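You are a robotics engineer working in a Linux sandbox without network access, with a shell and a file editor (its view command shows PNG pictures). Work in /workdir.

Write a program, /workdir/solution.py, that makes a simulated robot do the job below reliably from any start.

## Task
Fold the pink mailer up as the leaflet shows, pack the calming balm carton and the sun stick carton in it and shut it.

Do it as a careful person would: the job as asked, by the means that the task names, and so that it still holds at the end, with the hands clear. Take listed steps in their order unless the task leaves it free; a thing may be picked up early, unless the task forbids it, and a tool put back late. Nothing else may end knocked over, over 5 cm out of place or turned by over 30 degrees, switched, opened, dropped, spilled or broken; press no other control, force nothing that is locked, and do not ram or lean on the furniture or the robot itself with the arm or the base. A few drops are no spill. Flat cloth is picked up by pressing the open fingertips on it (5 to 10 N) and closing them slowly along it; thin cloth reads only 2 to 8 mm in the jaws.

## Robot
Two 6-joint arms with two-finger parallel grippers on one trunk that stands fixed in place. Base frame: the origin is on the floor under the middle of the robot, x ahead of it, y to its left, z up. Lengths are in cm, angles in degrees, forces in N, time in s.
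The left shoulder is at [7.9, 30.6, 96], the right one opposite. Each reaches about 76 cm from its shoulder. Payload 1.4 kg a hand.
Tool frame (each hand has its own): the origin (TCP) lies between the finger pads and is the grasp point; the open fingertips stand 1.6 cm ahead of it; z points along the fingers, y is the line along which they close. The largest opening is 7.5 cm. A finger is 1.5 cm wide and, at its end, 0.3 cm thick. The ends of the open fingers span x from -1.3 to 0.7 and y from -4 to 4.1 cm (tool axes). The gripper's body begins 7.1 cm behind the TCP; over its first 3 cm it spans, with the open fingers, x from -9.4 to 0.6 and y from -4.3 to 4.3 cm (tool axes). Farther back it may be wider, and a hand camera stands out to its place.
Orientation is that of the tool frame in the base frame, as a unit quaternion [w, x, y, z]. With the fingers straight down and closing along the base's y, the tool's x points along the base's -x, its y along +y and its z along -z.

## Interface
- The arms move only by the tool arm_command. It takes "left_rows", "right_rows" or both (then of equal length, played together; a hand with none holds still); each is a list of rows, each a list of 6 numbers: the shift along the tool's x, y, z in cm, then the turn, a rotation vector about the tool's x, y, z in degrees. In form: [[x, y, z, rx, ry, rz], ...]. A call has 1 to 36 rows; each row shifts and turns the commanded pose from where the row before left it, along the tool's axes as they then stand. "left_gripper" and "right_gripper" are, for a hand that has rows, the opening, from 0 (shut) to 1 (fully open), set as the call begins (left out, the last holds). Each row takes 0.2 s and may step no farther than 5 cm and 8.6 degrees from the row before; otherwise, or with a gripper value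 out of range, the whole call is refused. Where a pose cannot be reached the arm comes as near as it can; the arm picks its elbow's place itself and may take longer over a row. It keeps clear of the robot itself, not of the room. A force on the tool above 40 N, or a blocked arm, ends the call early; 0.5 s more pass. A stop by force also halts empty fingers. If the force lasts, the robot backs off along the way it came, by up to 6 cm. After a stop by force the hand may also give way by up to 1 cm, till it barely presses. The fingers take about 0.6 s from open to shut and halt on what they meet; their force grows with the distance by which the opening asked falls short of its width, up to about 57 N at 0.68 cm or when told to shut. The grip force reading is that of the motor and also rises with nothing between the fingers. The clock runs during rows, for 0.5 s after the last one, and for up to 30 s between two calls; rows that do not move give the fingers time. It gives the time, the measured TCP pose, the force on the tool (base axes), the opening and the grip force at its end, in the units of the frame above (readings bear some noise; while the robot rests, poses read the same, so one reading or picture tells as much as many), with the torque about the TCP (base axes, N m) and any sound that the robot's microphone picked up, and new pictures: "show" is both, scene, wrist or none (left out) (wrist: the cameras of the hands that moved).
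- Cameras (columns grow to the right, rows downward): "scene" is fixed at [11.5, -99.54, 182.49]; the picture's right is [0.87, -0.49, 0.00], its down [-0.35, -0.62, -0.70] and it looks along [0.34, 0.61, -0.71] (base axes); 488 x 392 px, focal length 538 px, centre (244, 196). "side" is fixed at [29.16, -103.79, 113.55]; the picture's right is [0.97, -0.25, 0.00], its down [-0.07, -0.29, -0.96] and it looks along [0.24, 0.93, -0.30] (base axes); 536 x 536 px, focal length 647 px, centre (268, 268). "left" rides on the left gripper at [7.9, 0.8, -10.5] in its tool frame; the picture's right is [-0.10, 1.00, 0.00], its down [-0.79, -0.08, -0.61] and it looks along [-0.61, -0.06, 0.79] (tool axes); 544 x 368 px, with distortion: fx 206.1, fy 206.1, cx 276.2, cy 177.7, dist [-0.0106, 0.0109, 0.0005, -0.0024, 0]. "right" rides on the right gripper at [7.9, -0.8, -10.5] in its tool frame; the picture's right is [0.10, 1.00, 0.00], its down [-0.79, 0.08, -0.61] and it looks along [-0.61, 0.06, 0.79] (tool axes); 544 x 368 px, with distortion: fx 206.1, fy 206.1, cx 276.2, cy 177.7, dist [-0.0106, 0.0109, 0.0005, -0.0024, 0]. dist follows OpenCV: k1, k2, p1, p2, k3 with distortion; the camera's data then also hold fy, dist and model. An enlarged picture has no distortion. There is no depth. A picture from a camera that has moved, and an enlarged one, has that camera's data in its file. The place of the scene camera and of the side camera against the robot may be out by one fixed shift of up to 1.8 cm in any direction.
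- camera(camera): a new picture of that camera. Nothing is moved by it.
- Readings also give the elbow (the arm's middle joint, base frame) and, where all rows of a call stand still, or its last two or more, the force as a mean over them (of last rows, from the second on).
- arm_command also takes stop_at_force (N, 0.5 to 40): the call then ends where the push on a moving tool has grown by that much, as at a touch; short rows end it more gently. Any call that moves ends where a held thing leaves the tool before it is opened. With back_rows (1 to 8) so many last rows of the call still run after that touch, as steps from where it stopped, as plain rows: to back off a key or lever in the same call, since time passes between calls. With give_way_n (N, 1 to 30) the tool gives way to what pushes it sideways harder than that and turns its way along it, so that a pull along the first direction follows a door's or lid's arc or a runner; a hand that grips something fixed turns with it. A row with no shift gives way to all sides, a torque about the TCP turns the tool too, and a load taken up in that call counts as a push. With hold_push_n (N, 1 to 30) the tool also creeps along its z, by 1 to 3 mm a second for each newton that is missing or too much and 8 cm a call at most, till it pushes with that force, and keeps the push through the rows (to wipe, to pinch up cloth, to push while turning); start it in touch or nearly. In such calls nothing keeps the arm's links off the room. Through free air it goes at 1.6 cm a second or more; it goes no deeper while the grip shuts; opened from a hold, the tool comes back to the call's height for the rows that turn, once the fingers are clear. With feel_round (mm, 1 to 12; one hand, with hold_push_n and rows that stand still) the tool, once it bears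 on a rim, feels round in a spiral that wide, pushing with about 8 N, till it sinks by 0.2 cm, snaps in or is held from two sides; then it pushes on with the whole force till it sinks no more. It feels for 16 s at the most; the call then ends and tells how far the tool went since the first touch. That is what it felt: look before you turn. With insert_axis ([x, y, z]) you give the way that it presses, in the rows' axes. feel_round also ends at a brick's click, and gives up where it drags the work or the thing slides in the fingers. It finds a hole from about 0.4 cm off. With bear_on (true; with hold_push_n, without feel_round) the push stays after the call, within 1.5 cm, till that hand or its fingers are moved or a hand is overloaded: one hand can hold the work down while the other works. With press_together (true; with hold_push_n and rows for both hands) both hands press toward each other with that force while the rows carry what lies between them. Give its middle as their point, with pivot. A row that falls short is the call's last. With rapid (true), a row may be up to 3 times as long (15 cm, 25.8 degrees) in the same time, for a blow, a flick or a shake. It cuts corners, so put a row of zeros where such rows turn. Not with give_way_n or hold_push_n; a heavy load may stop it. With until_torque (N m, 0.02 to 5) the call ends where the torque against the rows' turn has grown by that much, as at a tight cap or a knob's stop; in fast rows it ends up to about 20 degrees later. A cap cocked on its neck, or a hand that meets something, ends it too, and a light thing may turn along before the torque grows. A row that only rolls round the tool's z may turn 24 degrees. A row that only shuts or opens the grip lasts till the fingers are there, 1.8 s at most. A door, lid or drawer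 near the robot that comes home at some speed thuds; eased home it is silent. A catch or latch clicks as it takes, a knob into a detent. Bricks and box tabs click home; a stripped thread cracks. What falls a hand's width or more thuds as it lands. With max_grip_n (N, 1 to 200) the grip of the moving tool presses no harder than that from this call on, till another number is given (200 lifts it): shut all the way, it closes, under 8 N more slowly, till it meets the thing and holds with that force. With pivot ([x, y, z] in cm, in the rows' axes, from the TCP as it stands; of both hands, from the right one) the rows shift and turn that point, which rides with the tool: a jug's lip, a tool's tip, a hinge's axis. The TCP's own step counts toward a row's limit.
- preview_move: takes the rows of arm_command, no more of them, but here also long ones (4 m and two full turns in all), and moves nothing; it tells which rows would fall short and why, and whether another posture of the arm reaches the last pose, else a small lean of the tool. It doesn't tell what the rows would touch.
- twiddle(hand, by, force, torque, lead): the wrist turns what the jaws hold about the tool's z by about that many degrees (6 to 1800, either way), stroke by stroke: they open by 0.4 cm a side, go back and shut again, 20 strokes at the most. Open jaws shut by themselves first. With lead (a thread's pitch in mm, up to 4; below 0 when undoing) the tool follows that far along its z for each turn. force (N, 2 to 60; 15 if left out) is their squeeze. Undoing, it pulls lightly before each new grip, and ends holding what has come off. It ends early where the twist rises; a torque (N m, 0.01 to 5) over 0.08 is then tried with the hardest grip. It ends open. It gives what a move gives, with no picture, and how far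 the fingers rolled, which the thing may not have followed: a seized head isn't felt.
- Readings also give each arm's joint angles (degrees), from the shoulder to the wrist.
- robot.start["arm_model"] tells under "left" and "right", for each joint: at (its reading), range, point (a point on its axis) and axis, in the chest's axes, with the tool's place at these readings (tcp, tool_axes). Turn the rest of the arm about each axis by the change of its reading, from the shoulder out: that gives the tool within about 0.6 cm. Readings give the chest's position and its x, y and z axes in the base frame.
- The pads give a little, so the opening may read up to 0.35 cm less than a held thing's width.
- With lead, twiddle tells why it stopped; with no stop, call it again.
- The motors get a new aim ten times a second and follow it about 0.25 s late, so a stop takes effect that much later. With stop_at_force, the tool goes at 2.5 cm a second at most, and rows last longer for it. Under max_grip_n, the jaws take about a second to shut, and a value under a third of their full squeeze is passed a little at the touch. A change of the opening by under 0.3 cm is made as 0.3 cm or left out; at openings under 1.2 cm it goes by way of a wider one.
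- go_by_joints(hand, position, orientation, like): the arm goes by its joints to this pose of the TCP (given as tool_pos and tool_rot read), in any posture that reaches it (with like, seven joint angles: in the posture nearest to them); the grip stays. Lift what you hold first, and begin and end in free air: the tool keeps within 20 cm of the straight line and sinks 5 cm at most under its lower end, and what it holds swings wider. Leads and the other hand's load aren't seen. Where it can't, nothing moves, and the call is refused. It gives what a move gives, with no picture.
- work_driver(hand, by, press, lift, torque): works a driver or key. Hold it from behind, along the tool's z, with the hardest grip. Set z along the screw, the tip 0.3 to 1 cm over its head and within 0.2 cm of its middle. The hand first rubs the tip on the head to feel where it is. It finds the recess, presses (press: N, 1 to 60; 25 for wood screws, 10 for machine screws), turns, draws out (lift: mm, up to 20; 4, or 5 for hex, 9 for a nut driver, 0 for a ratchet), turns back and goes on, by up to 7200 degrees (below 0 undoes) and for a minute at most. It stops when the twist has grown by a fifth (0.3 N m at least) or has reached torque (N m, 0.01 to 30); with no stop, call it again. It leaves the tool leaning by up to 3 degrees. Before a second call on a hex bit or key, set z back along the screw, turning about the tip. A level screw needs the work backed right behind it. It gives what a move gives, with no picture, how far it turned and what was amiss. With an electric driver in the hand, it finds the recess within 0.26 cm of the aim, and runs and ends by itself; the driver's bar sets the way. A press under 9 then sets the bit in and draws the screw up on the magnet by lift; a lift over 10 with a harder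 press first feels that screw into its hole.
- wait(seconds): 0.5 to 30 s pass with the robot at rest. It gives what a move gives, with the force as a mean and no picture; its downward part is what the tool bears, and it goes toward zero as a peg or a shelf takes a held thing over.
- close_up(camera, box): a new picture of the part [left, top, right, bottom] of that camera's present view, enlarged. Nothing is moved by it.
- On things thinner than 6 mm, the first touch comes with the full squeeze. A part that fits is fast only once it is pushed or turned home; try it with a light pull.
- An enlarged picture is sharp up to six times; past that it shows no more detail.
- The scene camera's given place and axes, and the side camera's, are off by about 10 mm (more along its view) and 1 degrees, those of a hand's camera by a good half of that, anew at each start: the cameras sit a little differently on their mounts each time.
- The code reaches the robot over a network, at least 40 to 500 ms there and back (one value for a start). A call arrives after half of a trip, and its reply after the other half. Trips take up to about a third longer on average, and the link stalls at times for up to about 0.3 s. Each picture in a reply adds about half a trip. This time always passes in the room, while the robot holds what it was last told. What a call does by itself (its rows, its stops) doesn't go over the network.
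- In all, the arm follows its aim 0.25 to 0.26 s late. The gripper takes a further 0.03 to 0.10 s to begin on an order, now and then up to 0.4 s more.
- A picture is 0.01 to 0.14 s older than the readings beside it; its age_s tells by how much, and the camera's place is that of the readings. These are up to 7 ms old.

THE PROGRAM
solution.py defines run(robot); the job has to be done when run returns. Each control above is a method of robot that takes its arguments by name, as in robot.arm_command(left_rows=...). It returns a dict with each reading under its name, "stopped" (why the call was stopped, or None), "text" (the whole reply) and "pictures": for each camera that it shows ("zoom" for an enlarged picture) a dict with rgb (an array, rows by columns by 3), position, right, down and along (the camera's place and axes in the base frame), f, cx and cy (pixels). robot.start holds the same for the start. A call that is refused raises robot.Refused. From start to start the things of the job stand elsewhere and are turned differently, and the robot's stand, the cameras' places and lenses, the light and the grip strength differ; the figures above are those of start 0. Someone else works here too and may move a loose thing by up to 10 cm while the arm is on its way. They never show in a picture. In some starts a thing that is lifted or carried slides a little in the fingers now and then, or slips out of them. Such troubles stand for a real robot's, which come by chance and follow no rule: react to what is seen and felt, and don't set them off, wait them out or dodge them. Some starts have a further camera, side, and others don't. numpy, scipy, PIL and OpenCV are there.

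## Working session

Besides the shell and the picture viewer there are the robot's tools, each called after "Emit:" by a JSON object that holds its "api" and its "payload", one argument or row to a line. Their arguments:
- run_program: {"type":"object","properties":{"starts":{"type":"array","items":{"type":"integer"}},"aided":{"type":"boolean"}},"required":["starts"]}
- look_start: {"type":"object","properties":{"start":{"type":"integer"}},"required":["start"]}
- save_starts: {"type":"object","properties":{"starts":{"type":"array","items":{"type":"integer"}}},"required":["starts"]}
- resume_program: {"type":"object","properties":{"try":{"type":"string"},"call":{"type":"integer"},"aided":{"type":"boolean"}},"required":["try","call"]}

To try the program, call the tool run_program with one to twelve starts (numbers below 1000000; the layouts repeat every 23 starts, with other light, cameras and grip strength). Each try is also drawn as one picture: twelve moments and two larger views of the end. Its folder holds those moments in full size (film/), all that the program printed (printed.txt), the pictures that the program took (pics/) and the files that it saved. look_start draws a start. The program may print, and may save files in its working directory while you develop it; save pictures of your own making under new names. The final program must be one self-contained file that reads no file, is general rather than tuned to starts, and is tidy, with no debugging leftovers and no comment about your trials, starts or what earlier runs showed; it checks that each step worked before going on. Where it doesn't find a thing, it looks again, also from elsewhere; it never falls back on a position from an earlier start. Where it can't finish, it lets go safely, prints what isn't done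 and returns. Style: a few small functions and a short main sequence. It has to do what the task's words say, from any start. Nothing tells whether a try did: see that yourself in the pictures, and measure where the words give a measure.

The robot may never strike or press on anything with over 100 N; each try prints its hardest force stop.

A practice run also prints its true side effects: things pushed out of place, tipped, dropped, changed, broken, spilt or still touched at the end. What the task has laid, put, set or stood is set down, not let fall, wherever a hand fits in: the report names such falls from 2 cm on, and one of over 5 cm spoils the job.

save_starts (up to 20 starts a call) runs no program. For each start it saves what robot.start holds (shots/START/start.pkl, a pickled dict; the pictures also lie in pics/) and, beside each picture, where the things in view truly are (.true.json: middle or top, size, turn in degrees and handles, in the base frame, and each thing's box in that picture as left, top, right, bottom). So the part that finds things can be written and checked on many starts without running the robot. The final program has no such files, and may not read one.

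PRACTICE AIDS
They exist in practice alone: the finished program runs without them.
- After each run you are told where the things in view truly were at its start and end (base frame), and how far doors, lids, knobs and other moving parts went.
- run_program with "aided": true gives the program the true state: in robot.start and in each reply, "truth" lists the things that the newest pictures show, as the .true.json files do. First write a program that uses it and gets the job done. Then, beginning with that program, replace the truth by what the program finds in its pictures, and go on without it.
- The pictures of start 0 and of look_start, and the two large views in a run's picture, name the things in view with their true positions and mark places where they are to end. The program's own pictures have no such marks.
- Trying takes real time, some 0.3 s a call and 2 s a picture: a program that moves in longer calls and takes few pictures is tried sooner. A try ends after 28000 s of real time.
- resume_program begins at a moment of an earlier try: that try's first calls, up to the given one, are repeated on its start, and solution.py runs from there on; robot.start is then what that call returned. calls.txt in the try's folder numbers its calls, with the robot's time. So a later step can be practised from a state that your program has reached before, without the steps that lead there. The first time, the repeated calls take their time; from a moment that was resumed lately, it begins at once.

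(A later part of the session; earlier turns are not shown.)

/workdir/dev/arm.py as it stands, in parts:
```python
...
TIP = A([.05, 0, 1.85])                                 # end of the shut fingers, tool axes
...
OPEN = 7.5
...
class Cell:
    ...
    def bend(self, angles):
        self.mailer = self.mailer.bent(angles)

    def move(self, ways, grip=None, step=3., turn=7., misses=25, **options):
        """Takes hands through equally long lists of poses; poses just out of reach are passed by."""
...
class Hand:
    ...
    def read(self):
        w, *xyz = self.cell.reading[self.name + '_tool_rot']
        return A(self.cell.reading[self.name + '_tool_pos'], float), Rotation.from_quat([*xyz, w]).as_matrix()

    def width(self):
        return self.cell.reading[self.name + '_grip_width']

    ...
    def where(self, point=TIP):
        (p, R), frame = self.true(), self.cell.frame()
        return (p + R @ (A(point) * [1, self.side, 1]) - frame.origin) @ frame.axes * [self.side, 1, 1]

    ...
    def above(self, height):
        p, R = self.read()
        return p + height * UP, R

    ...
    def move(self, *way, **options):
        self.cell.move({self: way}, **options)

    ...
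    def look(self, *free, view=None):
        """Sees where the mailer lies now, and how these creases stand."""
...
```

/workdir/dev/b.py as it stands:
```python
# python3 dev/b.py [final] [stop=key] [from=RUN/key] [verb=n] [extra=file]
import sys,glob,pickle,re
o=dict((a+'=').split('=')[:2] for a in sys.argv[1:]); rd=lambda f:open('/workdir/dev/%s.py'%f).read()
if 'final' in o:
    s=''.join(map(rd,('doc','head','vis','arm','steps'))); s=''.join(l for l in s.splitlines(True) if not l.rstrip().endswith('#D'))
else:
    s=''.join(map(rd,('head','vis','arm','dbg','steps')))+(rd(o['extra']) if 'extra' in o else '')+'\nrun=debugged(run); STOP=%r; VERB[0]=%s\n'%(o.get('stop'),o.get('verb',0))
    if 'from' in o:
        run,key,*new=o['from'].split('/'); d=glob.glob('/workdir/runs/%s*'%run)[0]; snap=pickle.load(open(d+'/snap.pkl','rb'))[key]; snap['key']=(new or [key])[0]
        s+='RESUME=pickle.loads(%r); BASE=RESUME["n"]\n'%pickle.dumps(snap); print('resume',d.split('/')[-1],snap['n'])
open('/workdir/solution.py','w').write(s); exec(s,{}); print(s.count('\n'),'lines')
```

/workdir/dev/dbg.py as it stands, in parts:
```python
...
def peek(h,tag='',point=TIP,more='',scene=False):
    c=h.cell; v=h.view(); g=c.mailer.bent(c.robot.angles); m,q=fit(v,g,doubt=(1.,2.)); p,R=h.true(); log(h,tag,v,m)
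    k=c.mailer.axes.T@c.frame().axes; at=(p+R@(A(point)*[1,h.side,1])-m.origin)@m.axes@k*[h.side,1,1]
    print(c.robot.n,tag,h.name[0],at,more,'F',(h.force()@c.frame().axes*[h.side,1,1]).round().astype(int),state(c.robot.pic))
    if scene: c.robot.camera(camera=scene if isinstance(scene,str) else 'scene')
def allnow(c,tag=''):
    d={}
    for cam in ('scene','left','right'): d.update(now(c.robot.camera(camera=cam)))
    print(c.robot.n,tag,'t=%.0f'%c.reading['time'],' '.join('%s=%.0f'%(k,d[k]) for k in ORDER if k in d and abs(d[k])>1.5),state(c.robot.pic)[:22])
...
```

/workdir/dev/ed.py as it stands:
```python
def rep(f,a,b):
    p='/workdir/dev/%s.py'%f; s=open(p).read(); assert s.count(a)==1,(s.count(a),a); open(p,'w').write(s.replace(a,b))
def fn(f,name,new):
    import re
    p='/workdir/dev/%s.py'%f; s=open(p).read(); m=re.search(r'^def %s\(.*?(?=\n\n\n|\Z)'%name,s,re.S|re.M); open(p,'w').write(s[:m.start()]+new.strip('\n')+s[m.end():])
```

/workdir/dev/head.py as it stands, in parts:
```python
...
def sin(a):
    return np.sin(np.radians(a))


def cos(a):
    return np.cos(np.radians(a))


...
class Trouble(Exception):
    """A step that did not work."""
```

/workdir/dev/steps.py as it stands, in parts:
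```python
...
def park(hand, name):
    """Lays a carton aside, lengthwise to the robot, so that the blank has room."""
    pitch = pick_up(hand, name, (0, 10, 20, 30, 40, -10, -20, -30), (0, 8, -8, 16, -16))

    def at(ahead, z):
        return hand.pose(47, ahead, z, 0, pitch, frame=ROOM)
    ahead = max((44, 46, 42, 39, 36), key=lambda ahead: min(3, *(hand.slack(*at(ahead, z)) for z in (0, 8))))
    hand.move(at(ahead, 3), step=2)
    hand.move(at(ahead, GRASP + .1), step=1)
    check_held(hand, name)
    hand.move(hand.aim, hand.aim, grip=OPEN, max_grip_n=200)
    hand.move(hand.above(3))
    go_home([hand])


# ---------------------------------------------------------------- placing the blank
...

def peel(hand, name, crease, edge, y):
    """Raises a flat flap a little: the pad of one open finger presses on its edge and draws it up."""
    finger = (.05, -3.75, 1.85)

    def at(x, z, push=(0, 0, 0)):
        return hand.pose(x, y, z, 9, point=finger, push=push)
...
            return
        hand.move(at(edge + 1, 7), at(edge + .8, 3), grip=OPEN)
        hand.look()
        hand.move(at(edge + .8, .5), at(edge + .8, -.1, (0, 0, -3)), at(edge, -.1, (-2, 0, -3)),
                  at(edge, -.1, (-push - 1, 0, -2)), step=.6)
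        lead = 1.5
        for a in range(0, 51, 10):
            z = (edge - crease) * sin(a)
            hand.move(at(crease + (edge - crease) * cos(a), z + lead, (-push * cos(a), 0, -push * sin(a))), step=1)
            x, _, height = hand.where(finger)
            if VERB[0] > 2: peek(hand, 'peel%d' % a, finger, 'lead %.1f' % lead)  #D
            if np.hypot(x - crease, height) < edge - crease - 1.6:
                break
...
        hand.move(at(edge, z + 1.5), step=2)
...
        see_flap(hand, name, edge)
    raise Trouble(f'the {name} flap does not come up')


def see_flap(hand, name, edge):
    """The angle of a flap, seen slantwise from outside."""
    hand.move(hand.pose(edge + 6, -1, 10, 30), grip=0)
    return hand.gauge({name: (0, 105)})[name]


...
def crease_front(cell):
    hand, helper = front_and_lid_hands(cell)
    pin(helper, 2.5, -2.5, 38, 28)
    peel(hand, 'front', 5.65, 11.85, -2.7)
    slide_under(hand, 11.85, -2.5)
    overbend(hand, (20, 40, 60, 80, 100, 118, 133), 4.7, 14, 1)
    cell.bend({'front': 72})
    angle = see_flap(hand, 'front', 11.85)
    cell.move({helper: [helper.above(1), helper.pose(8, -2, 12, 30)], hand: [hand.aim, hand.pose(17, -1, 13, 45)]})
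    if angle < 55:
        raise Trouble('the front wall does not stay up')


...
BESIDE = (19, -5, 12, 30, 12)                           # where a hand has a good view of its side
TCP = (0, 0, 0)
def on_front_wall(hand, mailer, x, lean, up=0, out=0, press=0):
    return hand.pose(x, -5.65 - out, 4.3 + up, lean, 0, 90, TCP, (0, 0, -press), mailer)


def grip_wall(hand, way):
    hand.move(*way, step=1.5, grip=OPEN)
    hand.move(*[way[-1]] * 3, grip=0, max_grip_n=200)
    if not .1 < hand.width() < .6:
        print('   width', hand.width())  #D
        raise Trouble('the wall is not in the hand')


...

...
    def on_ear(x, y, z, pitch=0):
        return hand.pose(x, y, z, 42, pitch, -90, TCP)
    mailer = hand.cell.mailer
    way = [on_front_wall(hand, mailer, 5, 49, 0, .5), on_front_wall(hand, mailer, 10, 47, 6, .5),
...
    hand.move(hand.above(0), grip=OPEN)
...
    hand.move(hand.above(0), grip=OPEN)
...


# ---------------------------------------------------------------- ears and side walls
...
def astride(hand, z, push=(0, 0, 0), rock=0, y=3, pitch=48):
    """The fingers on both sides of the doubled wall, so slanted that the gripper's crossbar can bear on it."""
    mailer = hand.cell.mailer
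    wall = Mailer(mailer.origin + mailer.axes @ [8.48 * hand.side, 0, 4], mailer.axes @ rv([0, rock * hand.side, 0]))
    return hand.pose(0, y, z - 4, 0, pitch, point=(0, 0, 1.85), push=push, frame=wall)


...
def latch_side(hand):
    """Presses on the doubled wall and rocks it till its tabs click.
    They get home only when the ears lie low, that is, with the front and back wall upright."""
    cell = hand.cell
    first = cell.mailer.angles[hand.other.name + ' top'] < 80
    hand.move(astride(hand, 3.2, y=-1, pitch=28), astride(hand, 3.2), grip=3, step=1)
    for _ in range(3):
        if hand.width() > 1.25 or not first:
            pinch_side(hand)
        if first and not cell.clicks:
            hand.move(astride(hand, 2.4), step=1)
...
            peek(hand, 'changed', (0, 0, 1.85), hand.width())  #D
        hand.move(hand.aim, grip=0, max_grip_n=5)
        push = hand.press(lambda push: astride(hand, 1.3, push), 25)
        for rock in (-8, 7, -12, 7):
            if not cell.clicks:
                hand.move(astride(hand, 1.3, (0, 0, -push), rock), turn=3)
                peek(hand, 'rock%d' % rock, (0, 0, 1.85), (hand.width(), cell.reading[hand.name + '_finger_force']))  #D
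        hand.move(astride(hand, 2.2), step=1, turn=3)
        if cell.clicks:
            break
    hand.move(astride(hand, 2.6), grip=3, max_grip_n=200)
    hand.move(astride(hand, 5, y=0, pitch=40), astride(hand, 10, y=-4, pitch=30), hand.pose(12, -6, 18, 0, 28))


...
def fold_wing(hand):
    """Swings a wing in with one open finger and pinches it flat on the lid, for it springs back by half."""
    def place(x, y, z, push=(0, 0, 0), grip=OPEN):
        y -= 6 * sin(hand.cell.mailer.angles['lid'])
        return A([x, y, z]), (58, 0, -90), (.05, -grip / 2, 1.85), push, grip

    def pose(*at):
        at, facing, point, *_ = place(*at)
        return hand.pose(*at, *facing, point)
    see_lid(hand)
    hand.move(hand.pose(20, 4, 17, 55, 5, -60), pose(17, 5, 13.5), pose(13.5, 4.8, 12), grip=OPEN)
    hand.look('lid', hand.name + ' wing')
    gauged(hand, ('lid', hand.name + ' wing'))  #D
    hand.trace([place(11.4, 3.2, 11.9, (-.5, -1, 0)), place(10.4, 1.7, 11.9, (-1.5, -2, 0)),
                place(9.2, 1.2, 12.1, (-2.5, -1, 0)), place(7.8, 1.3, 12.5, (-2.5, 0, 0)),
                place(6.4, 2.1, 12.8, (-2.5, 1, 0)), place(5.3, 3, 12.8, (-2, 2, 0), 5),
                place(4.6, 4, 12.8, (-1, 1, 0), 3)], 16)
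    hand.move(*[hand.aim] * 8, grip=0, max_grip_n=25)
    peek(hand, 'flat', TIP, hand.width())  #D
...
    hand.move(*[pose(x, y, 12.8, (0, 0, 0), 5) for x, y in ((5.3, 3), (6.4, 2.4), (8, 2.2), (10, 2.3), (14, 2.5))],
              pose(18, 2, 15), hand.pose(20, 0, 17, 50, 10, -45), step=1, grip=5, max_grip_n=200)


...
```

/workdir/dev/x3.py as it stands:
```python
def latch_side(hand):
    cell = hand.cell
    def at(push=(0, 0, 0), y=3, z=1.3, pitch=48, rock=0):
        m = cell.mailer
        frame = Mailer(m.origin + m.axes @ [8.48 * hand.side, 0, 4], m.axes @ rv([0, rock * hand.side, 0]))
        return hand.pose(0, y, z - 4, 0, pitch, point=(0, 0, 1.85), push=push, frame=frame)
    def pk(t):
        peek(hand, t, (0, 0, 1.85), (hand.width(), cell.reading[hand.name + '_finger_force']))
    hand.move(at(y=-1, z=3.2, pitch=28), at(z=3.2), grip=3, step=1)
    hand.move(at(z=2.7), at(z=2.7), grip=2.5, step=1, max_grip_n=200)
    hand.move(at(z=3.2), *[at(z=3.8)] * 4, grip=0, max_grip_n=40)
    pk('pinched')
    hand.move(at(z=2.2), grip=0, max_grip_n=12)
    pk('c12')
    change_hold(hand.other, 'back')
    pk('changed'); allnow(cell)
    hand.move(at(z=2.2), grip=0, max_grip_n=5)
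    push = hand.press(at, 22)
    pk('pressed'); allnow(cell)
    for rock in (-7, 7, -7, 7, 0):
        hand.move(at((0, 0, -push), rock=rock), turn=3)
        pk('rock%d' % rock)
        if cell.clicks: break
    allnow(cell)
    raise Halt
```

```bash
cd /workdir
python3 - <<'E'
exec(open('/workdir/dev/ed.py').read())
fn('steps','change_hold','''
def right_back_wall(hand):
    """Leaves the front wall to pull the back wall upright by its ear, and takes the front wall again."""
    def on_ear(x, y, z, pitch=0):
        return hand.pose(x, y, z, 42, pitch, -90, TCP)
    mailer = hand.cell.mailer
    way = [on_front_wall(hand, mailer, 5, 49, 0, .5), on_front_wall(hand, mailer, 10, 47, 6, .5),
           hand.pose(19, -3, 14, 40, 5, 45), hand.pose(21, 2, 13, 40, 5, -45), on_ear(17, 8.2, 10)]
    hand.move(hand.above(0), grip=OPEN)
    grip_wall(hand, [*way[1:], on_ear(11.8, 8.2, 4.3), on_ear(11.6, 6.5, 4.3)])
    hand.move(on_ear(11.6, 5.4, 4, 5), step=.5, turn=2)
    hand.move(hand.above(0), grip=OPEN)
    grip_wall(hand, way[::-1])
    hand.move(on_front_wall(hand, mailer, 5, 49, press=8), step=.5, turn=2)
''')
rep('steps',"""    for wall in ('back', 'front', 'back', 'front'):
        if hand.width() > 1.25 or not first:""","""    for _ in range(3):
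        if hand.width() > 1.25 or not first:""")
rep('steps',"change_hold(hand.other, wall)","right_back_wall(hand.other)")
rep('steps',"astride(hand, 10, y=-4, pitch=30), hand.pose(*BESIDE))","astride(hand, 10, y=-4, pitch=30), hand.pose(12, -6, 18, 0, 28))")
fn('steps','peel','''
def peel(hand, name, crease, edge, y):
    """Raises a flat flap a little: the pad of one open finger presses on its edge and draws it up."""
    finger = (.05, -3.75, 1.85)

    def at(x, z, push=(0, 0, 0)):
        return hand.pose(x, y, z, 9, point=finger, push=push)
    for push in (12, 12, 13, 13, 14, 14):
        if hand.cell.mailer.angles[name] > 14:
            return
        hand.move(at(edge + 1, 7), at(edge + .8, 3), grip=OPEN)
        hand.look()
        hand.move(at(edge + .8, .5), at(edge + .8, -.1, (0, 0, -3)), at(edge, -.1, (-2, 0, -3)),
                  at(edge, -.1, (-push - 1, 0, -2)), step=.6)
        lead = 1.5
        for a in range(0, 51, 10):
            z = (edge - crease) * sin(a)
            hand.move(at(crease + (edge - crease) * cos(a), z + lead, (-push * cos(a), 0, -push * sin(a))), step=1)
            x, _, height = hand.where(finger)
            if VERB[0] > 2: peek(hand, 'peel%d' % a, finger, 'lead %.1f' % lead)  #D
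            if np.hypot(x - crease, height) < edge - crease - 1.6:
                break
            lead = np.clip(lead + .7 * (z - height), 0, 5)
        hand.move(at(edge, z + 1.5), step=2)
        hand.cell.bend({name: a / 2})
        see_flap(hand, name, edge)
    raise Trouble(f'the {name} flap does not come up')
''')
rep('steps',"""    if cell.mailer.angles['front'] < 13:
        peel(hand, 'front', 5.65, 11.85, -2.7)
    if see_flap(hand, 'front', 11.85) < 12:
        raise Trouble('the front wall does not come up')
""","""    peel(hand, 'front', 5.65, 11.85, -2.7)
""")
rep('steps',"""    if see_flap(hand, 'tuck', 28.55) < 12:
        raise Trouble('the tuck flap does not come up')
""","")
rep('steps',"""    peek(hand, 'flat', TIP, hand.width())  #D
""","""    peek(hand, 'flat', TIP, hand.width())  #D
    hand.cell.bend({hand.name + ' wing': 95 if hand.width() > .5 else 20})
""")
rep('steps',"""    hand.cell.bend({hand.name + ' wing': 95, 'lid': 0})""","")
s=open('/workdir/dev/steps.py').read().replace("max_grip_n=200)\n\n\n\ndef fold_wings","max_grip_n=200)\n\n\ndef fold_wings"); open('/workdir/dev/steps.py','w').write(s)
E
python3 dev/b.py from=073_start23/fold_wings.1 verb=2; grep -A3 '== calibrate' runs/073_start23/log.txt
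```

```text
resume 073_start23 572
1368 lines
== calibrate.1 0 t0
[[-0.2 -0.6  0.5 -0.2  0.2 -0.1]
 [-0.  -0.5  0.5 -0.1  0.3 -0. ]
 [-0.2 -0.6  0.5 -0.2  0.4 -0.1]]
```

```bash
cd /workdir && cat > dev/x3.py <<'E'

_fw=fold_wing
def fold_wing(hand):
    _fw(hand); allnow(hand.cell); raise Halt
E
python3 dev/b.py from=073_start23/fold_wings.1 verb=2 extra=x3
```

```text
resume 073_start23 572
1372 lines
```

Emit:
{"api": "resume_program", "payload": {
  "try": "073_start23",
  "call": 572,
  "aided": true
}}

```text
start 23: the program ran to its end; ended at 1097 s after 47 calls; force stops 0; side effects: care box front is still touched; picture: runs/076_start23/film.png
truly, at the start (base frame, cm): pink mailer middle [47.3, -17.9, 74.1], turned -102.0 degrees; calming balm carton middle [66.7, 6.1, 74.9], turned -125.0 degrees; pink mailer inside top [47.7, -18.0, 74.3], turned -102.0 degrees; sun stick carton middle [57.3, -43.7, 74.9], turned -177.0 degrees; pink mailer right inner wall middle [43.3, -36.4, 74.1], turned to 0.0 degrees (shut 90.0, open 0.0); pink mailer right front ear middle [36.5, -26.8, 74.1], turned to -0.0 degrees (shut 90.0, open 0.0); pink mailer right wall top middle [44.1, -33.1, 74.1], turned to 0.0 degrees (shut 90.0, open 0.0); pink mailer right outer wall middle [44.8, -29.7, 74.1], turned to -0.0 degrees (shut 90.0, open 0.0)
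truly, at the end (base frame, cm): pink mailer middle [41.8, 0.0, 74.1], turned -91.0 degrees; calming balm carton middle [42.7, 2.7, 75.2], turned -91.0 degrees; pink mailer inside top [42.2, 0.0, 74.3], turned -91.0 degrees; sun stick carton middle [42.3, -3.3, 75.2], turned -92.0 degrees; pink mailer front wall middle [36.1, 0.2, 77.3], turned to 90.2 degrees (shut 90.0, open 0.0); pink mailer left front ear middle [38.8, 8.6, 77.2], turned to 89.5 degrees (shut 90.0, open 0.0); pink mailer left inner wall middle [42.0, 8.2, 77.4], turned to 93.6 degrees (shut 90.0, open 0.0); pink mailer left outer wall middle [42.0, 8.9, 77.3], turned to 89.6 degrees (shut 90.0, open 0.0); pink mailer left wall top middle [42.0, 8.6, 80.5], turned to 85.8 degrees (shut 90.0, open 0.0); pink mailer left back ear middle [45.2, 8.5, 77.2], turned to 89.5 degrees (shut 90.0, open 0.0); pink mailer back wall middle [47.4, -0.1, 77.3], turned to 89.2 degrees (shut 90.0, open 0.0); pink mailer right front ear middle [38.4, -8.4, 77.2], turned to 89.5 degrees (shut 90.0, open 0.0); pink mailer right inner wall middle [41.5, -8.1, 77.5], turned to 99.8 degrees (shut 90.0, open 0.0); pink mailer right wall top middle [41.5, -8.5, 80.5], turned to 79.5 degrees (shut 90.0, open 0.0); pink mailer right outer wall middle [41.5, -8.8, 77.3], turned to 89.6 degrees (shut 90.0, open 0.0); pink mailer right back ear middle [44.7, -8.6, 77.2], turned to 89.5 degrees (shut 90.0, open 0.0)
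truly, parts that move: pink mailer right inner wall turns from 90 (shut) to 0 (open) degrees: 0 at the start, 0 to 121.8 on the way, 99.8 at the end; pink mailer right front ear turns from 90 (shut) to 0 (open) degrees: -0 at the start, -1 to 169.2 on the way, 89.5 at the end; pink mailer right wall top turns from 90 (shut) to 0 (open) degrees: 0 at the start, 0 to 80.8 on the way, 79.5 at the end; pink mailer right outer wall turns from 90 (shut) to 0 (open) degrees: -0 at the start, -0 to 90.5 on the way, 89.6 at the end; pink mailer front wall turns from 90 (shut) to 0 (open) degrees: 0 at the start, 0 to 134.2 on the way, 90.2 at the end; pink mailer left front ear turns from 90 (shut) to 0 (open) degrees: -0 at the start, -1 to 164.8 on the way, 89.5 at the end; pink mailer left outer wall turns from 90 (shut) to 0 (open) degrees: -0 at the start, -0 to 90.4 on the way, 89.6 at the end; pink mailer left wall top turns from 90 (shut) to 0 (open) degrees: 0 at the start, 0 to 98.1 on the way, 85.8 at the end
== fold_wings.1 572 t1014
574 see_wings r q0.79 d1.0,2 T~100 # M42.3,0.0 y-93 t0 L=-9 T=53
   gauge L -9(-9) lG 8(1) rG 6(0)
577 hold l q0.77 d1.0,1 T~100 
   gauge F 94(90) L -8(-9)
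584 held l [ 2.6 -5.7  4.1]  F [ 2 -1 15] # M41.5,-0.1 y-92 t0 
586 see_lid r q0.74 d1.3,0  
   gauge L -15(-9) T 60(53)
589 pinched r [12.1  4.9 13.5] 0.25 F [1 2 0] # M41.5,-0.1 y-93 t0 rG=6
594 see_lid r q0.76 d0.3,1 rG~38 # M41.7,0.0 y-91 t0 B=90
   gauge L -9(-9) T 46(53)
596 fold_wing r q0.91 d1.0,1  # M41.7,0.0 y-92 t0 rG=38
   gauge L -8(-9) rG 37(38)
599 t0 r [11.5  3.7 12.4] want [11.4  4.  11.9] lead [-0.2  0.3 -0.9] F [ 1 -2  2] # rG=45
601 t1 r [10.2  2.1 11.5] want [10.4  2.5 11.9] lead [-0.2  0.5 -0.7] F [ 1  2 -1] # L=-6 rG=67
603 t2 r [ 9.   2.1 12. ] want [ 9.2  2.  12.1] lead [-0.2  0.3 -0.7] F [2 2 0] # rG=81
605 t3 r [ 7.6  2.4 12.4] want [ 7.8  2.1 12.5] lead [-0.2  0.2 -0.8] F [ 2  2 -1] # L=-12 T=44 rG=98
608 t4 r [ 6.1  3.2 12.8] want [ 6.4  2.9 12.8] lead [-0.1 -0.1 -1.5] F [1 0 1] # L=-18 rG=116
611 t5 r [ 5.   3.9 12.1] want [ 5.3  3.8 12.8] lead [-0.2 -0.5 -1.3] F [ 2 -1  0] # L=-20 rG=130
613 t6 r [ 4.7  4.9 12. ] want [ 4.6  4.8 12.8] lead [-0.4 -0.4 -1. ] F [ 2 -2  1] # L=-14 rG=147
615 flat r [ 4.7  5.9 12.2] 0.68 F [ 4 -2  2] # M41.8,0.0 y-91 t0 L=-2 rG=172
619  t=1096 F=90 B=89 lFE=90 rFE=90 lBE=90 rBE=90 lO=90 lW=86 lI=94 rO=90 rW=80 rI=100
```

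```bash
cd /workdir && ls && wc -l dev/*.py
```

```text
dev
m0.png
m1.png
ortho.png
pics
runs
shots
solution.py
start0
    32 dev/a2.py
    22 dev/a3.py
    22 dev/a4.py
    15 dev/a5.py
    12 dev/a6.py
   227 dev/arm.py
   135 dev/arm_old.py
    11 dev/b.py
    80 dev/base0.py
    99 dev/base1.py
    99 dev/dbg.py
    60 dev/dbg_old.py
    15 dev/e1.py
    16 dev/e10.py
    21 dev/e11.py
    22 dev/e12.py
    22 dev/e13.py
    18 dev/e14.py
     9 dev/e15.py
     6 dev/e16.py
     4 dev/e17.py
    15 dev/e18.py
    10 dev/e19.py
    17 dev/e2.py
     5 dev/e20.py
     5 dev/e21.py
     5 dev/e22.py
    15 dev/e23.py
     9 dev/e24.py
    18 dev/e3.py
    27 dev/e4.py
    26 dev/e5.py
    29 dev/e6.py
    36 dev/e7.py
    15 dev/e8.py
     7 dev/e9.py
     5 dev/ed.py
     9 dev/g1.py
    18 dev/g10.py
     6 dev/g11.py
     8 dev/g12.py
    12 dev/g13.py
    15 dev/g14.py
    19 dev/g2.py
    19 dev/g3.py
    22 dev/g4.py
    17 dev/g5.py
     8 dev/g6.py
    24 dev/g7.py
    28 dev/g8.py
     4 dev/g9.py
    41 dev/gb.py
    72 dev/geo.py
    52 dev/head.py
    11 dev/lg.py
    10 dev/lv.py
    12 dev/mont.py
   111 dev/ops.py
   160 dev/ops_old.py
   111 dev/ops_proto.py
    18 dev/pv.py
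   698 dev/steps.py
     8 dev/t.py
    14 dev/t2.py
    16 dev/t3.py
     7 dev/t4.py
     6 dev/t5.py
     7 dev/t6.py
   289 dev/vis.py
   216 dev/vis_old.py
    11 dev/vt.py
    15 dev/x1.py
     3 dev/x2.py
     4 dev/x3.py
  3292 total
```

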